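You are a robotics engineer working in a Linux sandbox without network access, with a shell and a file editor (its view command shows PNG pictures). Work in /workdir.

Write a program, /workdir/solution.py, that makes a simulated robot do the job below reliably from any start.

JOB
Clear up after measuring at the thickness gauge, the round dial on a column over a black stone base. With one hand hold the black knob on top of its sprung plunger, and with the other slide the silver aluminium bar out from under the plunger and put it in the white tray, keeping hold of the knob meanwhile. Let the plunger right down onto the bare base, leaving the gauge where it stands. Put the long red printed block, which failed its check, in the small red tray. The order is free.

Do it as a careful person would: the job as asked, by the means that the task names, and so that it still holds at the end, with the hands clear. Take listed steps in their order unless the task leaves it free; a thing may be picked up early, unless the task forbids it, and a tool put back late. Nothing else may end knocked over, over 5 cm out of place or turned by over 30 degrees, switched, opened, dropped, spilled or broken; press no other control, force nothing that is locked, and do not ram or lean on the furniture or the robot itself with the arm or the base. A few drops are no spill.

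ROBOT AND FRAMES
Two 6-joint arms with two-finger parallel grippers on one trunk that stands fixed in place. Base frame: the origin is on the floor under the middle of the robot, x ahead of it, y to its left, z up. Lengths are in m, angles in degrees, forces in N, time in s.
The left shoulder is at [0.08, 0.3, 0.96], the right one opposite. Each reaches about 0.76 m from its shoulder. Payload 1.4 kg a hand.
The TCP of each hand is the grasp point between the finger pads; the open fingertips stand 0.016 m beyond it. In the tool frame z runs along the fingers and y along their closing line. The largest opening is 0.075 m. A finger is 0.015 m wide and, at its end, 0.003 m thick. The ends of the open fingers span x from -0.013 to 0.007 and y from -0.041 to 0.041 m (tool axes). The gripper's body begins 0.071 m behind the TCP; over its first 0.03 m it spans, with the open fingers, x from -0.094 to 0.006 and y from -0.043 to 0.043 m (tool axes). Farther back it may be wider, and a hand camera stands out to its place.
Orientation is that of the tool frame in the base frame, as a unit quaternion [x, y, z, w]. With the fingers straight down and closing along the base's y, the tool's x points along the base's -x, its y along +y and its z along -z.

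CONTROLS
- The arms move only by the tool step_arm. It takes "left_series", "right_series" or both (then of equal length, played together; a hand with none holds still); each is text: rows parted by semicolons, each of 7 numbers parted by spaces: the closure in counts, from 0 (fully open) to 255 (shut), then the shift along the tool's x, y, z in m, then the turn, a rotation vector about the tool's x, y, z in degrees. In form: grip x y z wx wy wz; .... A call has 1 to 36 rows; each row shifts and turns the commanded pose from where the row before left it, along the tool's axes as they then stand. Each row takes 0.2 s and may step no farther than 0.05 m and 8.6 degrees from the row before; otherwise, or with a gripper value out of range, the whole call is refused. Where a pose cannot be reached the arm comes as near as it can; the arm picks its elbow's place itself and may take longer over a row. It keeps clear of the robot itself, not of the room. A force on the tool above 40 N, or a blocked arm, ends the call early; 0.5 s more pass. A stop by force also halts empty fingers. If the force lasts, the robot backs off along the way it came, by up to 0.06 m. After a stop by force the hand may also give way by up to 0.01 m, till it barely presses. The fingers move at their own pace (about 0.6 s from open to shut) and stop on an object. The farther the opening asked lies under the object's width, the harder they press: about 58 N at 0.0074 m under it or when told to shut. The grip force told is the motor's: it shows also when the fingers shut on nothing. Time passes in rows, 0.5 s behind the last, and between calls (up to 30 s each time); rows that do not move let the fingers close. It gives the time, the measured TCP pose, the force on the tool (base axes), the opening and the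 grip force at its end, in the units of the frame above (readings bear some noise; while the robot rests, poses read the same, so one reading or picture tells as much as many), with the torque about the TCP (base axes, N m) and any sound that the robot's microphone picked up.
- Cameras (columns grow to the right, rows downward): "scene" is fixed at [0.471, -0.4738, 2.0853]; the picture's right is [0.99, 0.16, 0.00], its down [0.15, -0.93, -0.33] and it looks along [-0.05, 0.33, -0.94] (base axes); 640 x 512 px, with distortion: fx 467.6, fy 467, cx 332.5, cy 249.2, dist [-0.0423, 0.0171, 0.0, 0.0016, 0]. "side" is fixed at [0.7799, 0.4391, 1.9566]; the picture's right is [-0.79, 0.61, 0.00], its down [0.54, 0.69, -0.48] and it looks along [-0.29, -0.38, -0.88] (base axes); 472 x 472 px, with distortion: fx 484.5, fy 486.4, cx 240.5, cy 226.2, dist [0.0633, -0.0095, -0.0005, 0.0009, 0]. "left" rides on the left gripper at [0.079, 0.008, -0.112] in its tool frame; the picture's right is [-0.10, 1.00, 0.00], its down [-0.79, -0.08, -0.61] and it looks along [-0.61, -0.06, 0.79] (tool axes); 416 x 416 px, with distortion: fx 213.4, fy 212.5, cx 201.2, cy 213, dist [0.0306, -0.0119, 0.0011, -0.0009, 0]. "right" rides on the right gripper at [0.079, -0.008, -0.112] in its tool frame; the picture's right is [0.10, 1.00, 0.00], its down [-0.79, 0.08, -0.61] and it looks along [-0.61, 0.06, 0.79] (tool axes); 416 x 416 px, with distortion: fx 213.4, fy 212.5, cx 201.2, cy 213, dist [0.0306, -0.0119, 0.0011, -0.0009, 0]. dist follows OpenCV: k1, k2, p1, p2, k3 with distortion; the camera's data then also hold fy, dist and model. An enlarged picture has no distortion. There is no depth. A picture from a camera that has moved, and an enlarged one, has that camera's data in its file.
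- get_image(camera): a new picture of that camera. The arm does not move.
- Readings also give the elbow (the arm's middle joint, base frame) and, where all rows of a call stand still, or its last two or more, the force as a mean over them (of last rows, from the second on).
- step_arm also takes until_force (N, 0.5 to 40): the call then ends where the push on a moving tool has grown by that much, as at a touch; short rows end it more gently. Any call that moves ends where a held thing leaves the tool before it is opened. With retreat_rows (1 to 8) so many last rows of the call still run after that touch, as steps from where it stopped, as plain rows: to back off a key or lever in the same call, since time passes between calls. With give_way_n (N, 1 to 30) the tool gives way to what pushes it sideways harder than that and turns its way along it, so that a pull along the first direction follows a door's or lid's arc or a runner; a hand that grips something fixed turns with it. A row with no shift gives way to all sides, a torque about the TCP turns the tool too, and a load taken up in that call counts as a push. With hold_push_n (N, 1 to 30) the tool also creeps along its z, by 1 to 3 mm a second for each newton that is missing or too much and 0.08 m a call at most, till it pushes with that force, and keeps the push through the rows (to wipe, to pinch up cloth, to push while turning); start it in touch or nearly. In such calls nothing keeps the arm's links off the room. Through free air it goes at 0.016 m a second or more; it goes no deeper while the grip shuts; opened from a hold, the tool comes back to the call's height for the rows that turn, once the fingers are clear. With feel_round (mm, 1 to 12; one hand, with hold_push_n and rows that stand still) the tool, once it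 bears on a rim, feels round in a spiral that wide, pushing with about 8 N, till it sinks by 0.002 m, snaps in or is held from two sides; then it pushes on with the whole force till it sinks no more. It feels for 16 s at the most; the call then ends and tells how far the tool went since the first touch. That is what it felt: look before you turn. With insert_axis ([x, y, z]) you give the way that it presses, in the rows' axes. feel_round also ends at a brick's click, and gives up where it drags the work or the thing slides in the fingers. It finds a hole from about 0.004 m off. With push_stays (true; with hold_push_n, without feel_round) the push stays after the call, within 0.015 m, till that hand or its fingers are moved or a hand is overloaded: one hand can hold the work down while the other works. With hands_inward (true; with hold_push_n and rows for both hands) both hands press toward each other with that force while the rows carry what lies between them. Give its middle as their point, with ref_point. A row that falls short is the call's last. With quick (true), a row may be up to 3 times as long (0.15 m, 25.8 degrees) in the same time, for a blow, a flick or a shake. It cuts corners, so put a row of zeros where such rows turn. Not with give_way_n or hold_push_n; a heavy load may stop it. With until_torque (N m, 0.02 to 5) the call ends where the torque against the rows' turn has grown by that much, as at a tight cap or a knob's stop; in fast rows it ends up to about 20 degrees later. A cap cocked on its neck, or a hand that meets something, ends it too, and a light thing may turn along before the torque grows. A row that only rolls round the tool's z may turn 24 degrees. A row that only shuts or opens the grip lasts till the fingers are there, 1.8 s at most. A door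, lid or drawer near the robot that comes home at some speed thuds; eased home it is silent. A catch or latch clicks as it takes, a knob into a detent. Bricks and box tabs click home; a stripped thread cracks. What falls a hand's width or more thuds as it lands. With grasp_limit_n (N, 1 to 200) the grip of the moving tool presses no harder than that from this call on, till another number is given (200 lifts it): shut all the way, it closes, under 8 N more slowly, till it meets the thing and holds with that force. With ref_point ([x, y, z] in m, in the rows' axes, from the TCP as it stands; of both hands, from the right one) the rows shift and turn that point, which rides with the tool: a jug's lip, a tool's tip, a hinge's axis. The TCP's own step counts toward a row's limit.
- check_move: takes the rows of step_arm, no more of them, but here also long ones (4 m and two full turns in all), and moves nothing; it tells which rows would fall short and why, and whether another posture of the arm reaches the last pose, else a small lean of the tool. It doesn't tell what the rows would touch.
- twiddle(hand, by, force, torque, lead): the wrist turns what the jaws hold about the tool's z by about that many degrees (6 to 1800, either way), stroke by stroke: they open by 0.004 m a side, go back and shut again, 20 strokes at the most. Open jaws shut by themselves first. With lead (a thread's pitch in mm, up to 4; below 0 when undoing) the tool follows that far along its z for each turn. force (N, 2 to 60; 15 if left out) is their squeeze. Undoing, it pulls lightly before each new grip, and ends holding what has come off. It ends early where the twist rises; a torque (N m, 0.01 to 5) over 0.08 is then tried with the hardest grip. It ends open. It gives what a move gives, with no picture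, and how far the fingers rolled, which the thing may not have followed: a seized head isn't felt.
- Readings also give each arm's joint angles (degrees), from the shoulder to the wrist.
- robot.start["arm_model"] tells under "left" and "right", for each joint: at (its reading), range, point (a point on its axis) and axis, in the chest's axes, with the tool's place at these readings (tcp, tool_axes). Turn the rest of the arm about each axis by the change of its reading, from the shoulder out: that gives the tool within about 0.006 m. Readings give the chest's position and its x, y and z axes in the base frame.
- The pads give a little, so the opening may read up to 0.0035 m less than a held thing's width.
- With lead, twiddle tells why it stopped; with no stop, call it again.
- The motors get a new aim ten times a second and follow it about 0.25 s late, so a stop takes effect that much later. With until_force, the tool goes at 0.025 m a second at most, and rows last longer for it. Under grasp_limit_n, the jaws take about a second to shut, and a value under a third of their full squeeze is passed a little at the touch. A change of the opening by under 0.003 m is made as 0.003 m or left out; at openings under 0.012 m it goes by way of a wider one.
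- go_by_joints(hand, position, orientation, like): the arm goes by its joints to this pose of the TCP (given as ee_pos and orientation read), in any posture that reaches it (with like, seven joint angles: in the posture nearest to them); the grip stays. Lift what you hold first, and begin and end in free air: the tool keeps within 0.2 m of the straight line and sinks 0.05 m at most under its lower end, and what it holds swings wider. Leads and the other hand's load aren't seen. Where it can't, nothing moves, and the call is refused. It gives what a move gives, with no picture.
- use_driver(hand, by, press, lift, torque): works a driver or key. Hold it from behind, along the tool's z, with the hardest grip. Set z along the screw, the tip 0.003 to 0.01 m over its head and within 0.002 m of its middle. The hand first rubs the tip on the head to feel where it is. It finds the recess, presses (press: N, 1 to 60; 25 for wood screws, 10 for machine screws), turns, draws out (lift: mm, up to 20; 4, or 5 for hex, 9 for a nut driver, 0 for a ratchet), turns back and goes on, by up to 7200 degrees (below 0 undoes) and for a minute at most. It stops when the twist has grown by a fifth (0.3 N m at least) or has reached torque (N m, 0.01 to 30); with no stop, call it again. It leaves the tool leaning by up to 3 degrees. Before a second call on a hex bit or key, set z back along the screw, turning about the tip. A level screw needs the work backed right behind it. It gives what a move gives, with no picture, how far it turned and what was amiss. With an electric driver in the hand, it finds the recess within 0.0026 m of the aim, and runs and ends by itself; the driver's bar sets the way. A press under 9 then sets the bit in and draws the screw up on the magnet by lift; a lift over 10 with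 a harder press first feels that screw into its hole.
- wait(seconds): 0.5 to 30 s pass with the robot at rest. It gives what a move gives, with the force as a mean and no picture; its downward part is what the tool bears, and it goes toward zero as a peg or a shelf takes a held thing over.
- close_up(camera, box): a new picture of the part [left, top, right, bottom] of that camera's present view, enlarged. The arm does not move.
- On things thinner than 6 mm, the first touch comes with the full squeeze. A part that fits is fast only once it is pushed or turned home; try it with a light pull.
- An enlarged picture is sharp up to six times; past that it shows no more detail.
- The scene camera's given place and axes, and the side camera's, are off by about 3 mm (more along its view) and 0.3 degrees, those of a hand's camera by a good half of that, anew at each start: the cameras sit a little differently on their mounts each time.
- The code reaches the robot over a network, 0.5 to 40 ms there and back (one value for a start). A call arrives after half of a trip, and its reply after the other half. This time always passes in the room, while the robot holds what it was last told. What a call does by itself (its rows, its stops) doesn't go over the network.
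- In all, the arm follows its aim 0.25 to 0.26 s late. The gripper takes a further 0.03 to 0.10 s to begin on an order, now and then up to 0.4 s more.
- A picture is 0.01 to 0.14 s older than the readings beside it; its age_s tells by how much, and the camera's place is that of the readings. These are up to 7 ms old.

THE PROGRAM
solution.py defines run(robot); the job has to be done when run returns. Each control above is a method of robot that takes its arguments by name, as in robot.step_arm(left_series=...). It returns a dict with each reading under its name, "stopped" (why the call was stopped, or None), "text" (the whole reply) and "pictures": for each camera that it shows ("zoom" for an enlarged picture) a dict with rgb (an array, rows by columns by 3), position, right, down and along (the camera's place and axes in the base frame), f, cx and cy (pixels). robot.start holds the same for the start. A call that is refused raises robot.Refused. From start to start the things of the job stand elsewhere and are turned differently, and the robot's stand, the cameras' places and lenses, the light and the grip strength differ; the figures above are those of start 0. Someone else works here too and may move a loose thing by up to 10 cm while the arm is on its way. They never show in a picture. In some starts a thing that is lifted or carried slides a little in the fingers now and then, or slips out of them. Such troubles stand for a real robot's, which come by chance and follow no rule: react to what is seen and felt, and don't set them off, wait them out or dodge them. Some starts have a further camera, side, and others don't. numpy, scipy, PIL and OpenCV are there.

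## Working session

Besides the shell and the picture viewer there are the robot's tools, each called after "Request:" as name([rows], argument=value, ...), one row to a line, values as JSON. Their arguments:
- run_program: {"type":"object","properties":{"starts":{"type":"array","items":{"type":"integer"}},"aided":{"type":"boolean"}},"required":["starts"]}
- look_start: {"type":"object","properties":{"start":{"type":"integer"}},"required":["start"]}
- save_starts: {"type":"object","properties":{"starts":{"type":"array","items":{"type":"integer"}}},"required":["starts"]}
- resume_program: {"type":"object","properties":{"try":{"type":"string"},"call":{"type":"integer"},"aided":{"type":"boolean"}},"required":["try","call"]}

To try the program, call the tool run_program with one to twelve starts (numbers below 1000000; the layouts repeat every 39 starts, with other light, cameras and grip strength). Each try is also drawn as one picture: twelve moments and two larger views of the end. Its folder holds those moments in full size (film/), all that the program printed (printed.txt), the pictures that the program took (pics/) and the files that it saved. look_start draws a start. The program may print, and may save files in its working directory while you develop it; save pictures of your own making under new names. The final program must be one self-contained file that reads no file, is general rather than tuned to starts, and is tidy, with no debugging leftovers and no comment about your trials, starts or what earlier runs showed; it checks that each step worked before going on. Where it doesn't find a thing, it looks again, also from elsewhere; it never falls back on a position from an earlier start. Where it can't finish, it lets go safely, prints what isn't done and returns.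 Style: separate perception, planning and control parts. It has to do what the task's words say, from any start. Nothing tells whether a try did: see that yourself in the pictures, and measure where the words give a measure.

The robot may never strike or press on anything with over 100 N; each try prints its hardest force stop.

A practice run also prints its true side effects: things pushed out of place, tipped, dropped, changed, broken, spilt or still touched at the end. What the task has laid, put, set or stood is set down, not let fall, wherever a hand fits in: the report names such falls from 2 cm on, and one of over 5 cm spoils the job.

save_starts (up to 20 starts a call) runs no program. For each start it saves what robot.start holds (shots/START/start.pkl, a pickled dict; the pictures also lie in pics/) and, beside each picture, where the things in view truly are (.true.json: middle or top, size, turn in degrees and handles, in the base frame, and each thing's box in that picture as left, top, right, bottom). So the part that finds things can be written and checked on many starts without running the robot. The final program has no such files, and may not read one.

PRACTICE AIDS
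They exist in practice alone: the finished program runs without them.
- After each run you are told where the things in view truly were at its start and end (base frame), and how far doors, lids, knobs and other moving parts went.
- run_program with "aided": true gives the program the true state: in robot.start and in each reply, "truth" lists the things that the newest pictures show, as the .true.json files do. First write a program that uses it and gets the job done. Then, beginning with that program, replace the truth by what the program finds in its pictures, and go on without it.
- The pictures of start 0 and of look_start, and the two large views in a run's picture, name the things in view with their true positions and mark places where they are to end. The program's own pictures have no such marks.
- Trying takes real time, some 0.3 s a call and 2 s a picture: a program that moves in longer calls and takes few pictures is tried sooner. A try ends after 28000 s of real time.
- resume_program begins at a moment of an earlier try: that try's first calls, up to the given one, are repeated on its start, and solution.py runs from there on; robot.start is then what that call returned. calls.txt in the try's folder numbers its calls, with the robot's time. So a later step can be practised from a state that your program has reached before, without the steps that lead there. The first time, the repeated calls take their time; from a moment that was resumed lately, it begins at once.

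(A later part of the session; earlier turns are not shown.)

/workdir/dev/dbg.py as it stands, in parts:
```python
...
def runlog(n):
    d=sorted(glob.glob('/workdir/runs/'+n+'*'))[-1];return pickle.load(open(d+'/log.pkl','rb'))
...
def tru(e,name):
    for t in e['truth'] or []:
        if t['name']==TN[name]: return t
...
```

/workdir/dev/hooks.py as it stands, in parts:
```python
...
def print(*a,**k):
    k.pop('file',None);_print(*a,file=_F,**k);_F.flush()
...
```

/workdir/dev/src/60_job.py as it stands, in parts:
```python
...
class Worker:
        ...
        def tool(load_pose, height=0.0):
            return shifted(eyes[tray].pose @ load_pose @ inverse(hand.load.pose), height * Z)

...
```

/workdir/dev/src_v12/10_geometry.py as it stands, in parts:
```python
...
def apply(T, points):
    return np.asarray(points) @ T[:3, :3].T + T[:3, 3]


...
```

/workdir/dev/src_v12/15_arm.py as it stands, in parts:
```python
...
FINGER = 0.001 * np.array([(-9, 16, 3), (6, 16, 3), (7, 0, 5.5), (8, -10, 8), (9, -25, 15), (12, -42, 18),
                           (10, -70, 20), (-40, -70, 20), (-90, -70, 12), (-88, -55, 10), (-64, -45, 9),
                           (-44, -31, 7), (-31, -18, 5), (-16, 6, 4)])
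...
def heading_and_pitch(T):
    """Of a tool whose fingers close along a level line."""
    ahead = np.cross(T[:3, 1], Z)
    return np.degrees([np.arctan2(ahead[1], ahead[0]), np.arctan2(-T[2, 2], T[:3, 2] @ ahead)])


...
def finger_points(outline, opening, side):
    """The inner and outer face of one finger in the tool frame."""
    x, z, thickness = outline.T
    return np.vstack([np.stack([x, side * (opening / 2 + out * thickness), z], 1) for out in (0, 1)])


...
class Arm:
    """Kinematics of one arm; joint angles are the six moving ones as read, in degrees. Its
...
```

View /workdir/view/a.png

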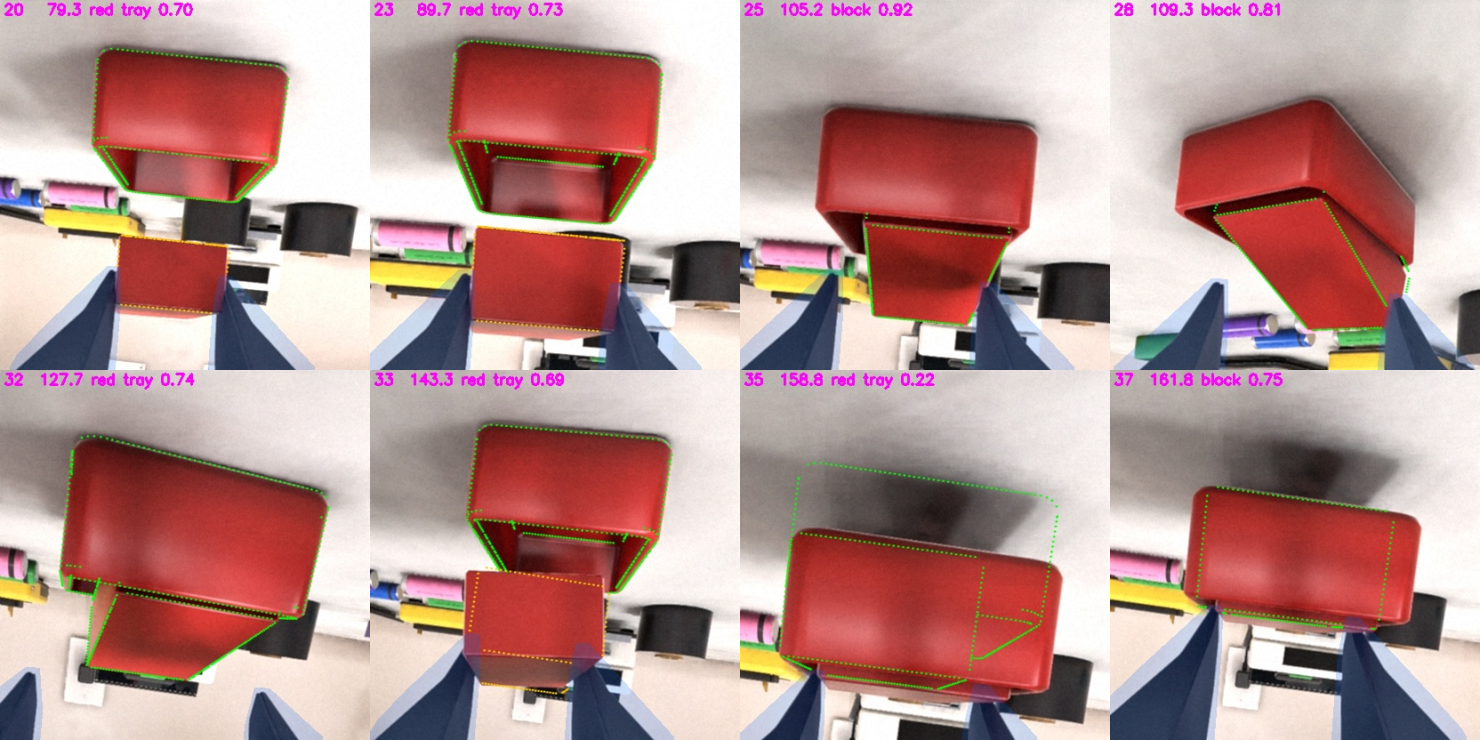

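```bash
cd /workdir/dev; export OMP_NUM_THREADS=1; python - <<'E'
from dbg import *
L=runlog('014_start202');F=L['fits']
for k in(23,24,32,34,35,36):
    e=F[k];T,Tr,q,o=e['hands']['right'];tips=apply(T,finger_points(FINGER[:2],o,1)),apply(T,finger_points(FINGER[:2],o,-1))
    print(k,'open %.1f'%(o*1000),'hp',np.round(heading_and_pitch(T)),'roll %.0f'%np.degrees(np.arcsin(T[2,1])),'tipz',[round(float(t[:,2].min()),4) for t in tips],[(n,tru(e,n)['centre'],tru(e,n)['foot_top_z']) for n in('block','red tray') if tru(e,n)])
A=Arm('right')
for f in L['follow']:
    if 147<f[1]<159: print('%.1f'%f[1],np.round(A.tool(f[3])[:3,3],4),np.round(1000*(A.tool(f[3])[:3,3]-A.tool(f[2][-1])[:3,3]),1),f[7],f[8])
E
awk '$1+0>=30 && $1+0<=165' ../runs/014_start227/log.txt | grep -vE "settle|creep|locate|align|depart" | cut -c1-118 | sed 's/own.*//' | head -60
```

```text
23 open 40.3 hp [-6. 36.] roll -0 tipz [0.9196, 0.92] [('block', [0.58, -0.71, 0.921], [0.907, 0.935]), ('red tray', [0.582, -0.708, 0.873], [0.86, 0.886])]
24 open 45.1 hp [-7. 35.] roll -1 tipz [0.8988, 0.8994] [('block', [0.588, -0.705, 0.888], [0.864, 0.912]), ('red tray', [0.582, -0.708, 0.873], [0.86, 0.886])]
32 open 71.0 hp [ 4. 22.] roll -4 tipz [0.9078, 0.9127] [('block', [0.588, -0.705, 0.888], [0.864, 0.912]), ('red tray', [0.582, -0.708, 0.873], [0.86, 0.886])]
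34 open 39.6 hp [-2. 32.] roll -4 tipz [0.9137, 0.9163] [('block', [0.583, -0.703, 0.915], [0.895, 0.936]), ('red tray', [0.583, -0.703, 0.873], [0.86, 0.886])]
35 open 43.9 hp [-2. 32.] roll -3 tipz [0.9002, 0.903] [('block', [0.576, -0.704, 0.891], [0.878, 0.904]), ('red tray', [0.578, -0.703, 0.888], [0.874, 0.902])]
36 open 43.9 hp [-2. 32.] roll -3 tipz [0.9001, 0.9029] [('block', [0.576, -0.704, 0.891], [0.878, 0.904]), ('red tray', [0.578, -0.703, 0.888], [0.874, 0.902])]
148.4 [ 0.5831 -0.6983  0.9218] [0.3 0.1 1.6] 255 [-4.8, 3.8, -0.4]
149.4 [ 0.5826 -0.6976  0.9144] [-0.1  1.2  0.2] 255 [2.9, -3.0, 1.2]
150.5 [ 0.5832 -0.6976  0.9118] [2.8 1.2 2.3] 255 [9.5, -8.6, 0.9]
151.4 [ 0.5808 -0.6972  0.9066] [-0.2  1.6 -3.5] 255 [-2.1, 1.7, -2.1]
152.7 [ 0.5785 -0.699   0.9021] [ 0.5 -0.3 -2.8] 255 [11.5, -11.0, 0.3]
153.8 [ 0.5754 -0.6988  0.897 ] [-0.3 -0.2 -3.2] 255 [9.5, -10.0, -0.2]
154.8 [ 0.5763 -0.6994  0.8973] [ 0.2 -0.5 -1.6] 255 [-2.5, 4.0, -1.8]
156.8 [ 0.575  -0.698   0.8992] [-1.4  1.5 -4.6] 102 [-8.3, 7.6, -3.8]
157.7 [ 0.5764 -0.6994  0.9114] [ 0.6 -0.   3.9] 102 [-2.1, 2.4, -2.5]
158.8 [ 0.5765 -0.6997  0.9118] [ 0.2 -0.4  4.3] 102 [4.5, -3.4, 0.8]
  31.1   look#10 r red tray 1 [0.85] [323] corr [-2.4 -3.3 -0.5] [-0.1  0.2 -0.1] 
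  33.2   look#11 r red tray 1 [0.81] [358] corr [ 0.1  0.5 -0.8] [ 0.2  0.2 -0.3] 
  33.2 descend r 
  40.2 take r red tray
  43.6    grip r (20,) 2.0 23.4
  49.6 rise_from r red tray
  52.4   look#12 r red tray 1 [0.78] [259] corr [ 0.1 -0.5  0.3] [-0.1 -0.3  0.1] 
  52.4 park r 
  59.0 put r block,red tray
  59.0   examine#13 scene red tray 0.70 [ 0.626 -0.691  0.873] 2 [0.7]
  59.0   examine#15 scene block 0.77 [ 0.554 -0.51   0.872] -53 [0.47]
  59.0 pick r block,red tray
  59.0    plan choose_grasp w40 o66 hp[ 0. 34.] x0
  61.5 view r block
  65.4   look#16 r block 1 [0.86] [255] corr [1.2 5.5 4. ] [1.4 1.  1.2] 
  65.4   examine#17 scene red tray 0.69 [ 0.626 -0.691  0.873] 2 [0.69]
  65.4    plan choose_grasp w40 o66 hp[ 0. 34.] x0
  65.4 reach_d
  69.4   look#18 r block 1 [0.81] [249] corr [ 0.2 -1.4 -1.6] [ 0.2  0.3 -0.1] 
  71.5   look#19 r block 1 [0.87] [262] corr [-0.4 -0.9 -0.3] [-0.1 -0.  -0.2] 
  72.7   look#20 r block 1 [0.83] [271] corr [-0.4 -0.7 -0.1] [ 0.   0.1 -0.1] 
  72.7 descend r 
  77.5 take r block
  79.4    grip r (40,) 39.3 36.2
  81.3 lay r red tray
  85.4    load 0.93/82 [-0.2  0.1 -2. ] 0.4
  85.4   look#21 r red tray 1 [0.8] [198] corr [-0.1 -2.7 -2.7] [-0.3 -0.5 -0.5] 
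  87.6    load 0.92/108 [-0.4 -0.2 -0.1] 0.2
  87.6   look#22 r red tray 1 [0.83] [242] corr [-0.2 -0.4  0. ] [-0.  -0.  -0.1] 
  88.8    load 0.93/113 [-0.3 -0.  -0.2] 0.1
  88.8   look#23 r red tray 1 [0.84] [252] corr [-0.7 -1.2 -0.4] [-0.1  0.1 -0.1] 
  88.8 descend r 
  93.9 let_go r 
  95.0 rise_from r red tray
  98.0 sees_inside r block,red tray
  98.0   look#24 r red tray,block 2 [0.8  0.82] [169 206] corr [1.6 0.8 0.1] [-0.  -0.1  0.2] 
  98.0   inside#25 True 0.83/173 [ 0.608 -0.698  0.874]
  98.0 view r red tray
 102.4   look#26 r red tray 1 [0.76] [263] corr [-0.8  1.4  0.2] [-0.2  0.4  0.6] 
 102.4 sees_inside r block,red tray
 102.4   look#27 r red tray,block 2 [0.84 0.6 ] [225 282] corr [-1.7  0.5  0.2] [ 0.  -0.2 -0. ] 
 102.4   inside#28 True 0.73/326 [ 0.602 -0.677  0.883]
 102.4 pick r block,red tray
 102.4    plan choose_grasp w40 o52 hp[ 0. 34.] x0
 106.8 view r red tray,block
 109.2   look#29 r red tray,block 2 [0.8  0.68] [222 205] corr [ 1.   0.2 -1.7] [-0.1 -0.1  0.2] 
 109.2   examine#30 scene red tray 0.78 [ 0.623 -0.691  0.873] 0 [0.78]
 109.2    plan choose_grasp w40 o66 hp[ 0. 34.] x-19
 109.2 reach_d
 113.2   look#31 r red tray,block 2 [0.77 0.59] [172 230] corr [-1.1 -2.3  1.5] [-0.1 -0.2 -0. ] 
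 115.4   look#32 r red tray,block 2 [0.8  0.62] [192 243] corr [ 0.1 -0.2  0.2] [ 0.3  0.1 -0.2] 
 115.4 descend r 
 119.5 take r block
 121.0    grip r (40,) 55.0 33.0
 121.0 SETBACK the block is not squarely between the fingers
 121.0 recover l 
 121.0 recover r 
 124.6 put r block,red tray
 124.6   examine#33 scene red tray 0.80 [ 0.625 -0.692  0.873] 1 [0.8]
 124.6 view r red tray
```

```bash
cd /workdir/dev; wc -l src/*; cat src/60_job.py
```

```text
   321 src/10_geometry.py
   144 src/15_arm.py
   237 src/20_picture.py
    77 src/25_search.py
   259 src/30_eyes.py
   143 src/40_paths.py
   343 src/45_plans.py
   179 src/50_control.py
   570 src/60_job.py
  2273 total
# ======================================================================================
# Control: the skills
# ======================================================================================

FIRM_GRIP, LIGHT_GRIP = 40, 20     # N


class Worker:
    """What one hand can do with the help of the eyes."""

    def __init__(self, hand, eyes):
        self.hand, self.eyes = hand, eyes
        self.width = None          # of what it holds
        self.knob = None           # while it holds the knob: its pose with the plunger right down

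    # ---- getting about

    def space(self, *ignored):
        return Space(self.eyes.others(*ignored), self.eyes.bench, self.eyes.rig.other(self.hand).spheres())

    def travel(self, q):
        """Goes to a posture clear of everything; with a load, as low as it can."""
        hand = self.hand
        if joint_room(q) < 0:
            raise Setback(f"the {hand.side} arm does not reach that far")
        way = (hand.arm, hand.joints, q, hand.shape(), self.space())
        if hand.load:
            hand.move(low_path(*way) or find_path(*way, 0.012), CARRY)
            self.check_load()
        else:
            hand.move(find_path(*way) or find_path(*way, 0.012), TRAVEL)

    def withdraw(self):
        hand, space = self.hand, self.space()
        if space.clearance(hand.arm, hand.joints, hand.shape()) < (0.008 if hand.load else 0.02):
            hand.move(way_out(hand.arm, hand.joints, hand.shape(), space), SLOW)

    def depart(self, shift):
        """Glides away from a place by a shift or, if the arm cannot, by some other way out."""
        hand = self.hand
        path = straight_path(hand.arm, hand.joints, shifted(hand.pose, shift))
        hand.move(path or way_out(hand.arm, hand.joints, hand.shape(), self.space()), SLOW)

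    def park(self, swing=0):
        self.withdraw()
        self.travel(REST + (swing, 0, 0, 0, 0, 0))

    # ---- looking

    def locate(self, kind):
        """Finds a thing from above; if need be a little later, with the arm out of the way, or
        with the hand's own camera."""
        if self.eyes.find(kind):
            return
        self.eyes.rig.wait(1.5)
        if self.eyes.find(kind):
            return
        if self.hand.load:
            self.stop_over(None)
        for swing in (0, -40, 25):
            self.park(swing)
            if self.eyes.find(kind) or self.eyes.search(kind, self.hand.side):
                return
        raise Setback(f"the {kind.name} is not to be seen")

    def look(self, *kinds, spread=0.002):
        """Gives those of the things that the hand's camera finds; the first has to be among them."""
        seen = self.eyes.look(self.hand, *kinds, spread=spread)
        if not seen:
            self.eyes.rig.wait(2)
            seen = self.eyes.look(self.hand, *kinds, spread=spread + 0.003)
        if not seen:
            self.eyes.doubt(kinds[0])
            raise Setback(f"the {kinds[0].name} is not where it was")
        return seen

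    def view(self, point, heading, pitch, *kinds, spread=0.003):
        """Looks at things from a distance."""
        self.travel(viewpoint(self.hand.arm, point, heading, pitch, self.space()))
        return self.look(*kinds, spread=spread)

    def align(self, wanted, tolerances, *kinds):
        """Looks and corrects until the hand is seen to be at the pose that wanted() gives."""
        hand = self.hand
        for _ in range(6):
            goal = wanted()
            weights = strictness(goal, *tolerances)
            if max(np.divide(apart(hand.pose, goal), (CREEP, 3))) > 1:
                hand.creep(goal, weights, 0)
            hand.settle(goal, 1.3 * weights)
            self.look(*kinds, spread=0.001)
            if hand.miss(wanted(), weights) <= 1:
                return
        if hand.miss(wanted(), weights) > 2:
            raise Setback(f"the {hand.side} hand does not line up with the {kinds[0].name}")

    def descend(self, corners, tolerances, near_enough):
        """Creeps down through some poses. Where the hand stays above its way, it goes back up,
        unless it is near enough to the last pose."""
        hand, corners, sag = self.hand, [self.hand.pose, *corners], self.hand.sag
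        stops = [between(a, b, share) for a, b in zip(corners, corners[1:])
                 for share in np.linspace(0, 1, max(round(apart(a, b)[0] / CREEP), 1) + 1)[1:]]
        for stop in stops:
            hand.creep(stop, strictness(stop, *tolerances, 0.003), 1)
            if hand.pose[2, 3] > stop[2, 3] + 0.005:
                hand.relax(sag)
                if hand.pose[2, 3] < stops[-1][2, 3] + near_enough:
                    return
                hand.glide(corners[0])
                raise Setback(f"something is in the way of the {hand.side} hand")
        hand.settle(stop, strictness(stop, *tolerances, 0.003), 1)

    # ---- picking and placing

    def take(self, kind, grasp, force=FIRM_GRIP):
        hand = self.hand
        hand.shut(force)
        if not hand.grips(grasp.width):
            raise Setback(f"the {kind.name} is not squarely between the fingers")
        hand.load, self.width = gripped(self.eyes[kind], hand.pose, grasp), grasp.width
        self.eyes.forget(kind)

    def check_load(self):
        if not self.hand.grips(self.width):
            raise Setback(f"the {self.hand.load.name} has slipped out of the fingers")

    def fallen(self):
        """The load as it comes to lie if it leaves the fingers now."""
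        held, levels = self.hand.held, ((GAUGE, STONE), (WHITE_TRAY, TRAY_FLOOR), (RED_TRAY, TRAY_FLOOR))
        under = [level for kind, level in levels if self.eyes.knows(kind) and is_over(held, self.eyes[kind])]
        return held.resting(BENCH + max(under, default=0))

    def let_go(self, room):
        self.check_load()
        self.eyes.keep(self.fallen())
        self.hand.open(self.width + room)

    def reach_down(self, grasp, *scene):
        """Brings the open fingers down round the last of these things, which lies in the first."""
        hand, eyes, kind = self.hand, self.eyes, scene[-1]
        above = GRIP_DEPTH + HOVER + max(BENCH + scene[0].size[2] - eyes[kind].corners()[:, 2].max(), 0)
        across = np.clip((grasp.opening - grasp.width) / 6, 0.0008, 0.002)

        def over(height):
            return shifted(eyes[kind].pose @ grasp.tool, height * Z)

        hand.open(grasp.opening)
        self.travel(hand.arm.joints(over(above + HOVER / 2)))
        self.look(*scene)
        self.align(lambda: over(above), (0.003, across, 0.003), *scene)
        self.descend([over(0)], (0.003, 1.5 * across), 0.006)

    def pick(self, kind, tray):
        """Takes a lying thing, in a way that serves for the tray."""
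        hand, eyes = self.hand, self.eyes

        def choose(near=None):
            grasp = choose_grasp(hand.arm, eyes[kind], eyes[tray], self.space(kind), near)
            if grasp is None:
                raise OutOfReach(f"the {kind.name} or the {tray.name} is out of reach")
            return grasp

        first, scene = choose(), [tray] * is_over(eyes[kind], eyes[tray]) + [kind]
        hand.open()
        self.view(eyes[kind].middle, *heading_and_pitch(eyes[kind].pose @ first.tool), *scene)
        if not eyes.find(tray):
            raise Setback(f"the {tray.name} is not where it was")
        grasp = choose(near=eyes[kind].pose @ first.tool)
        self.reach_down(grasp, *scene)
        self.take(kind, grasp)
        self.depart((scene[0].size[2] + 0.008) * Z)

    def lay(self, tray):
        """Lays the load in a tray; False if it is not held in a way that serves for that."""
        hand, eyes = self.hand, self.eyes

        def plan(near=None):
            berth, cost = placement(hand.arm, hand.load, self.width, eyes[tray], self.space(), near)
            return berth if cost < (AWKWARD if near is None else 2 * AWKWARD) else None

        def tool(load_pose, height=0.0):
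            return shifted(eyes[tray].pose @ load_pose @ inverse(hand.load.pose), height * Z)

        berth = plan()
        if berth:
            self.travel(hand.arm.joints(tool(berth.entry, 1.6 * HOVER)))
            self.look(tray, spread=0.003)
            berth = plan(near=tool(berth.release))
        if berth is None:
            return False
        self.align(lambda: tool(berth.entry, HOVER), (*berth.tolerance, 0.003), tray)
        self.check_load()
        self.descend([tool(berth.entry), tool(berth.release)], 1.3 * np.array(berth.tolerance), 0.01)
        self.let_go(LET_GO)
        self.rise_from(tray)
        return True

    def rise_from(self, tray):
        hand = self.hand
        hand.creep(shifted(hand.pose, 0.012 * Z), strictness(hand.pose, 0.003, 0.002, 0.005), 0)
        self.depart((BENCH + tray.size[2] + 0.025 - hand.pose[2, 3]) * Z)

    def stop_over(self, tray):
        """Sets the load down on the bench; given a tray, so that it can be taken anew for that."""
        hand = self.hand
        T, _ = stopover(hand.arm, hand.load, tray and self.eyes[tray], self.space(), hand.held.middle)
        if T is None:
            raise OutOfReach(f"there is no good place for the {hand.load.name}")
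        self.travel(hand.arm.joints(shifted(T, 0.025 * Z)))
        hand.creep(shifted(T, -0.003 * Z), strictness(T, 0.004, 0.004, 0.003), 1)
        self.let_go(0.02)
        self.withdraw()

    def sees_inside(self, kind, tray):
        """Whether the hand's camera finds a thing lying flat in a tray."""
        eyes = self.eyes
        if kind in self.look(tray, kind) and lies_in(eyes[kind], eyes[tray]):
            return True
        return eyes.look_inside(self.hand, kind, tray) and lies_in(eyes[kind], eyes[tray])

    def put(self, kind, tray):
        """One go at getting a thing into a tray, from wherever it is now."""
        hand, eyes = self.hand, self.eyes
        for _ in range(4):
            self.locate(tray)
            if not hand.load:
                if eyes.knows(kind) and is_over(eyes[kind], eyes[tray]):
                    self.view(eyes[tray].middle, hand.arm.heading_to(eyes[tray].middle), 75, tray)
                    if self.sees_inside(kind, tray):
                        return
                if not (eyes.trusts(kind) and is_over(eyes[kind], eyes[tray])):
                    self.locate(kind)
                self.pick(kind, tray)
            if not self.lay(tray):
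                self.stop_over(tray)
            elif self.sees_inside(kind, tray):
                return
        raise Setback(f"the {kind.name} does not lie in the {tray.name}")

    def slide_tray(self, tray, offset):
        """Pinches a wall of a tray and slides it to a pose, given in the frame of its home."""
        hand, eyes = self.hand, self.eyes

        def goal():
            return eyes.homes.get(tray.name, eyes[tray].pose) @ offset

        def choose():
            grasp, _ = wall_grasp(hand.arm, eyes[tray], goal(), self.space(tray))
            if grasp is None:
                raise Setback(f"the {tray.name} is out of reach")
            return grasp

        heading, pitch = heading_and_pitch(eyes[tray].pose @ choose().tool)
        hand.open()
        self.withdraw()
        self.view(eyes[tray].middle, heading, pitch, tray)
        grasp = choose()
        self.reach_down(grasp, tray)
        stood = eyes[tray]
        contents = [thing for thing in eyes.others(tray) if is_over(thing, stood)]
        eyes.homes.setdefault(tray.name, stood.pose)
        place = eyes.homes[tray.name] @ offset
        self.take(tray, grasp, LIGHT_GRIP)
        try:
            T = shifted(place @ inverse(hand.held.pose) @ hand.pose, 0.001 * Z)
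            hand.creep(T, strictness(T, 0.003, 0.003, 0.002), 3)
        finally:
            eyes.keep(self.fallen())
            eyes.keep(*(thing.at(eyes[tray].pose @ inverse(stood.pose) @ thing.pose) for thing in contents))
            hand.open(WALL_GAP - 0.008)
        self.rise_from(tray)
        self.look(tray, spread=0.004)
        if max(np.divide(apart(eyes[tray].pose, place), (0.015, 10))) > 1:
            raise Setback(f"the {tray.name} has not come along")

    # ---- the knob

    def hold_knob(self):
        hand, eyes = self.hand, self.eyes

        def knob(back=0.0):
            T = eyes[PLUNGER].pose @ grip
            return shifted(T, -back * T[:3, 2])

        grip, _ = knob_grasp(hand.arm, eyes[PLUNGER], self.space(PLUNGER))
        if grip is None:
            raise Setback("the knob is out of reach")
        hand.open()
        self.withdraw()
        self.view(eyes[GAUGE].middle + 0.02 * Z, heading_and_pitch(knob())[0], 42, *eyes.gauge_parts())
        self.travel(hand.arm.joints(knob(0.045)))
        self.look(GAUGE, PLUNGER)
        hand.glide(knob())
        self.look(GAUGE, PLUNGER)
        self.align(knob, (0.003, 0.001, 0.002), GAUGE, PLUNGER)
        hand.shut(LIGHT_GRIP)
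        if not hand.grips(KNOB_WIDTH):
            raise Setback("the knob is not between the fingers")
        self.knob = shifted(hand.pose, (BENCH + STONE - eyes[PLUNGER].pose[2, 3]) * Z)

    def move_plunger(self, height):
        """Moves the plunger's foot toward a height over the base; gives the height that it got to."""
        hand, goal = self.hand, shifted(self.knob, height * Z)
        self.check_knob()
        hand.creep(goal, strictness(goal, 0.002, 0.0015, 0.002), 3)
        self.check_knob()
        reached = hand.pose[2, 3] - self.knob[2, 3]
        self.eyes.keep(plunger_on(self.eyes[GAUGE].pose, reached))
        return reached

    def check_knob(self):
        if not self.hand.grips(KNOB_WIDTH):
            raise Setback("the knob has slipped out of the fingers")

    def plunger_rest(self):
        """The height over the base of what lies under the plunger."""
        under = apply(self.eyes[GAUGE].pose, [(PLUNGER_X, 0, STONE + 0.01)])
        return BAR.size[2] if self.eyes.knows(BAR) and self.eyes[BAR].distance(under)[0] < 0.003 else 0.0

    def lower_plunger(self):
        """Lowers the plunger until it bears on what is under it, lets go, and gives the height
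        that it is then seen at."""
        hand, rest = self.hand, self.plunger_rest()
        for beyond in (0.005, 0.01):
            if self.move_plunger(rest - beyond) > rest - beyond + 0.0025:
                break
        self.leave_knob()
        self.look(GAUGE, PLUNGER, spread=0.003)
        return self.eyes[PLUNGER].pose[2, 3] - BENCH - STONE

    def leave_knob(self):
        self.hand.open()
        self.knob = None
        self.eyes.keep(plunger_on(self.eyes[GAUGE].pose, self.plunger_rest()))
        self.depart(-0.05 * self.hand.pose[:3, 2])

    # ---- the bar on the gauge

    def choose_end(self):
        grasp, _ = end_grasp(self.hand.arm, self.eyes[BAR], self.eyes[GAUGE], self.space(BAR))
        if grasp is None:
            raise Setback("the bar is out of reach")
        return grasp

    def reach_for_bar(self):
        """Brings the open fingers round the end of the bar; gives the grasp."""
        hand, eyes = self.hand, self.eyes
        T = eyes[BAR].pose @ self.choose_end().tool
        hand.open()
        if BAR not in self.view(T[:3, 3], *heading_and_pitch(T), GAUGE, BAR, PLUNGER) and not eyes.trusts(BAR):
            eyes.forget(BAR)
            raise Setback("the bar is not on the gauge")
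        grasp = self.choose_end()
        hand.open(grasp.opening)
        self.travel(hand.arm.joints(shifted(backed(eyes[BAR].pose @ grasp.tool, 0.035), 0.008 * Z)))
        return self.close_in()

    def close_in(self):
        hand, eyes = self.hand, self.eyes
        self.look(GAUGE, BAR, PLUNGER)
        grasp = self.choose_end()
        if grasp.opening > hand.opening + 0.003:
            hand.open(grasp.opening)
        self.align(lambda: eyes[BAR].pose @ grasp.tool, (0.002, 0.0015, 0.002), GAUGE, BAR, PLUNGER)
        return grasp

    def slide_bar_out(self, grasp):
        """Draws the bar as far as the base bears it, takes it anew nearer to its middle and draws
        it clear of the plunger."""
        hand, eyes = self.hand, self.eyes
        self.take(BAR, grasp)
        shift = last_rest(hand.held, eyes[GAUGE], np.cross(Z, hand.pose[:3, 1]))
        if shift is not None:
            hand.creep(shifted(hand.pose, shift + 0.002 * Z), strictness(hand.pose, 0.003, 0.002, 0.002), 2)
            self.let_go(0.02)
            self.take(BAR, self.close_in())
        start, back = hand.pose, np.cross(Z, hand.pose[:3, 1])
        way = max(((eyes[PLUNGER].middle - hand.held.corners()) @ back).max(), 0) + 0.016
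        hand.creep(shifted(start, way * back + 0.004 * Z), strictness(start, 0.003, 0.002, 0.002), 0)
        self.depart(0.024 * back + 0.012 * Z)

    # ---- after a setback

    def recover(self):
        """Opens fingers that have lost what they held, and gets clear of things."""
        hand = self.hand
        if self.knob is not None:
            if not hand.grips(KNOB_WIDTH):
                self.leave_knob()
            return
        if hand.closure == 255 and not (hand.load and hand.grips(self.width)):
            if hand.load:
                self.eyes.keep(self.fallen())
                self.eyes.doubt(hand.load)
            hand.open(hand.opening + 0.025)
        self.withdraw()

    def stand_down(self):
        """Gently gives up whatever the hand still holds."""
        if self.knob is not None:
            self.lower_plunger()
        elif self.hand.load:
            self.stop_over(None)


# ======================================================================================
# The job
# ======================================================================================

class Job:
    def __init__(self, robot):
        self.rig = Rig(robot)
        self.eyes = Eyes(self.rig)
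        self.workers = [Worker(hand, self.eyes) for hand in self.rig.hands.values()]

    def persist(self, step, *arguments, tries=5):
        """Carries out a step, anew after each setback. Gives the last setback if all tries fail."""
        for _ in range(tries):
            try:
                step(*arguments)
                return None
            except Setback as setback:
                reason = setback
            for worker in self.workers:
                with contextlib.suppress(Setback):
                    worker.recover()
        return reason

    def nearest(self, *kinds):
        """The worker that has the shortest reach to all of these things."""
        places = [self.eyes[kind].middle for kind in kinds if self.eyes.knows(kind)]
        return min(self.workers, key=lambda worker: max(
            (np.linalg.norm(place - worker.hand.arm.root) for place in places), default=0))

    def survey(self):
        """Draws the arms back and finds the gauge, and with it the bench; notes the other things."""
        for hand in self.rig.hands.values():
            hand.move([hand.joints, REST + (hand.joints[0], 0, 0, 0, 0, 0)], TRAVEL)
        self.workers[-1].locate(GAUGE)
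        self.eyes.bench = self.eyes[GAUGE].pose @ pose(place=-GAUGE.size[0] / 2 * X)
        for kind in (RED_TRAY, BLOCK, WHITE_TRAY):
            self.eyes.find(kind)

    def slider(self, tray, goal):
        """The free worker for which it is easiest to slide a tray to a pose, and the cost."""
        free = [worker for worker in self.workers if worker.knob is None]
        return cheapest([(0, worker) for worker in free],
                        lambda worker: wall_grasp(worker.hand.arm, self.eyes[tray], goal, worker.space(tray))[1])

    def slide(self, tray, goal):
        worker, _ = self.slider(tray, goal)
        if worker is None:
            raise Setback(f"the {tray.name} is out of reach")
        worker.slide_tray(tray, inverse(self.eyes.homes.get(tray.name, self.eyes[tray].pose)) @ goal)
        worker.park()

    def fetch(self, tray, user, loads, hindrance=lambda tray: 0):
        """Has a tray slid to where a worker can lay one of the loads in it."""
        home = self.eyes.homes.get(tray.name, self.eyes[tray].pose)
        places = tray_places(user.hand.arm, self.eyes[tray], home, loads, user.space(tray))
        goal, _ = cheapest(places, lambda T: hindrance(tray.at(T)) + self.slider(tray, T)[1] / 4, 1.5)
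        if goal is None:
            raise Setback(f"the {tray.name} cannot be brought within reach")
        self.slide(tray, goal)

    def stow(self, worker, kind, tray):
        """One go at getting a thing into its tray, which is slid nearer if it has to be."""
        try:
            worker.put(kind, tray)
        except OutOfReach:
            worker.stand_down()
            loads = sorted(grasps(worker.hand.arm, self.eyes[kind], worker.space(kind)), key=lambda way: way[0])
            if not loads:
                raise Setback(f"the {kind.name} is out of reach") from None
            self.fetch(tray, worker, loads[:24])
            worker.put(kind, tray)

    def clear_block(self):
        busy = [worker for worker in self.workers if worker.hand.load]
        self.stow(busy[0] if busy else self.nearest(BLOCK, RED_TRAY), BLOCK, RED_TRAY)

    def ready_tray(self, puller):
        """Sees to it that the bar, as it comes off the gauge, can be laid in the white tray."""
        arm, eyes = puller.hand.arm, self.eyes
        tray, rest = eyes[WHITE_TRAY], puller.space(BAR, WHITE_TRAY)

        def drawing(tray):
            return extraction(arm, eyes[BAR], eyes[GAUGE], rest.including(tray))

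        cost, grasp, load = drawing(tray)
        farther = tray.at(shifted(tray.pose, 0.012 * turn(Z, arm.heading_to(tray.middle))[:, 0]))
        if grasp and placement(arm, load, grasp.width, farther, rest.including(farther))[1] > HANDY:
            self.fetch(WHITE_TRAY, puller, [(0, grasp, load)], lambda tray: drawing(tray)[0] - cost)

    def put_back(self, tray):
        """Slides a tray back to where it stood, unless it is near enough to that."""
        home = self.eyes.homes.get(tray.name)
        if home is not None and not in_place(self.eyes[tray].pose, home):
            self.slide(tray, home)

    def cast(self):
        """Who holds the knob, and who takes the bar."""
        def cost(pair):
            holder, puller = pair
            return (knob_grasp(holder.hand.arm, self.eyes[PLUNGER], holder.space(PLUNGER))[1]
                    + end_grasp(puller.hand.arm, self.eyes[BAR], self.eyes[GAUGE], puller.space(BAR))[1])

        least, pair = min(((cost(pair), pair) for pair in itertools.permutations(self.workers)), key=lambda item: item[0])
        if least == np.inf:
            raise Setback("the hands cannot reach both the knob and the bar")
        return pair

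    def clear_gauge(self, holder, puller):
        """One go at getting the bar into its tray while the knob is held."""
        eyes = self.eyes
        if holder.knob is None:
            puller.locate(WHITE_TRAY)
            if holder.plunger_rest():
                holder.locate(GAUGE)
                self.ready_tray(puller)
            holder.hold_knob()
        if eyes.knows(BAR) and is_over(eyes[BAR], eyes[GAUGE]):
            grasp = puller.reach_for_bar()
            if holder.move_plunger(BAR.size[2] + KNOB_LIFT) < BAR.size[2] + KNOB_LIFT / 2:
                raise Setback("the plunger does not come up")
            puller.slide_bar_out(grasp)
        self.stow(puller, BAR, WHITE_TRAY)

    def finish_gauge(self, holder):
        if holder.knob is None:
            holder.hold_knob()
        if holder.lower_plunger() > 0.005:
            raise Setback("the plunger is not down on the base")

    def report(self, what, setback):
        if setback:
            print(f"Not done: {what}, because {setback}.")
        return not setback

    def release_all(self):
        for worker in sorted(self.workers, key=lambda worker: worker.knob is not None):
            self.report(f"freeing the {worker.hand.side} hand", self.persist(worker.stand_down))

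    def work(self):
        if not self.report("anything", self.persist(self.survey, tries=2)):
            return
        self.report("putting the block in the red tray", self.persist(self.clear_block, tries=7))
        self.release_all()
        try:
            holder, puller = self.cast()
        except Setback as setback:
            self.report("clearing the gauge", setback)
            return
        if self.report("putting the bar in the white tray", self.persist(self.clear_gauge, holder, puller, tries=7)):
            self.persist(puller.park)
            self.report("lowering the plunger", self.persist(self.finish_gauge, holder, tries=2))

    def run(self):
        try:
            self.work()
        finally:
            self.release_all()
            for tray in (WHITE_TRAY, RED_TRAY):
                self.report(f"sliding the {tray.name} back", self.persist(self.put_back, tray, tries=3))
            for worker in self.workers:
                self.report(f"drawing back the {worker.hand.side} arm", self.persist(worker.park))


def run(robot):
    Job(robot).run()
```

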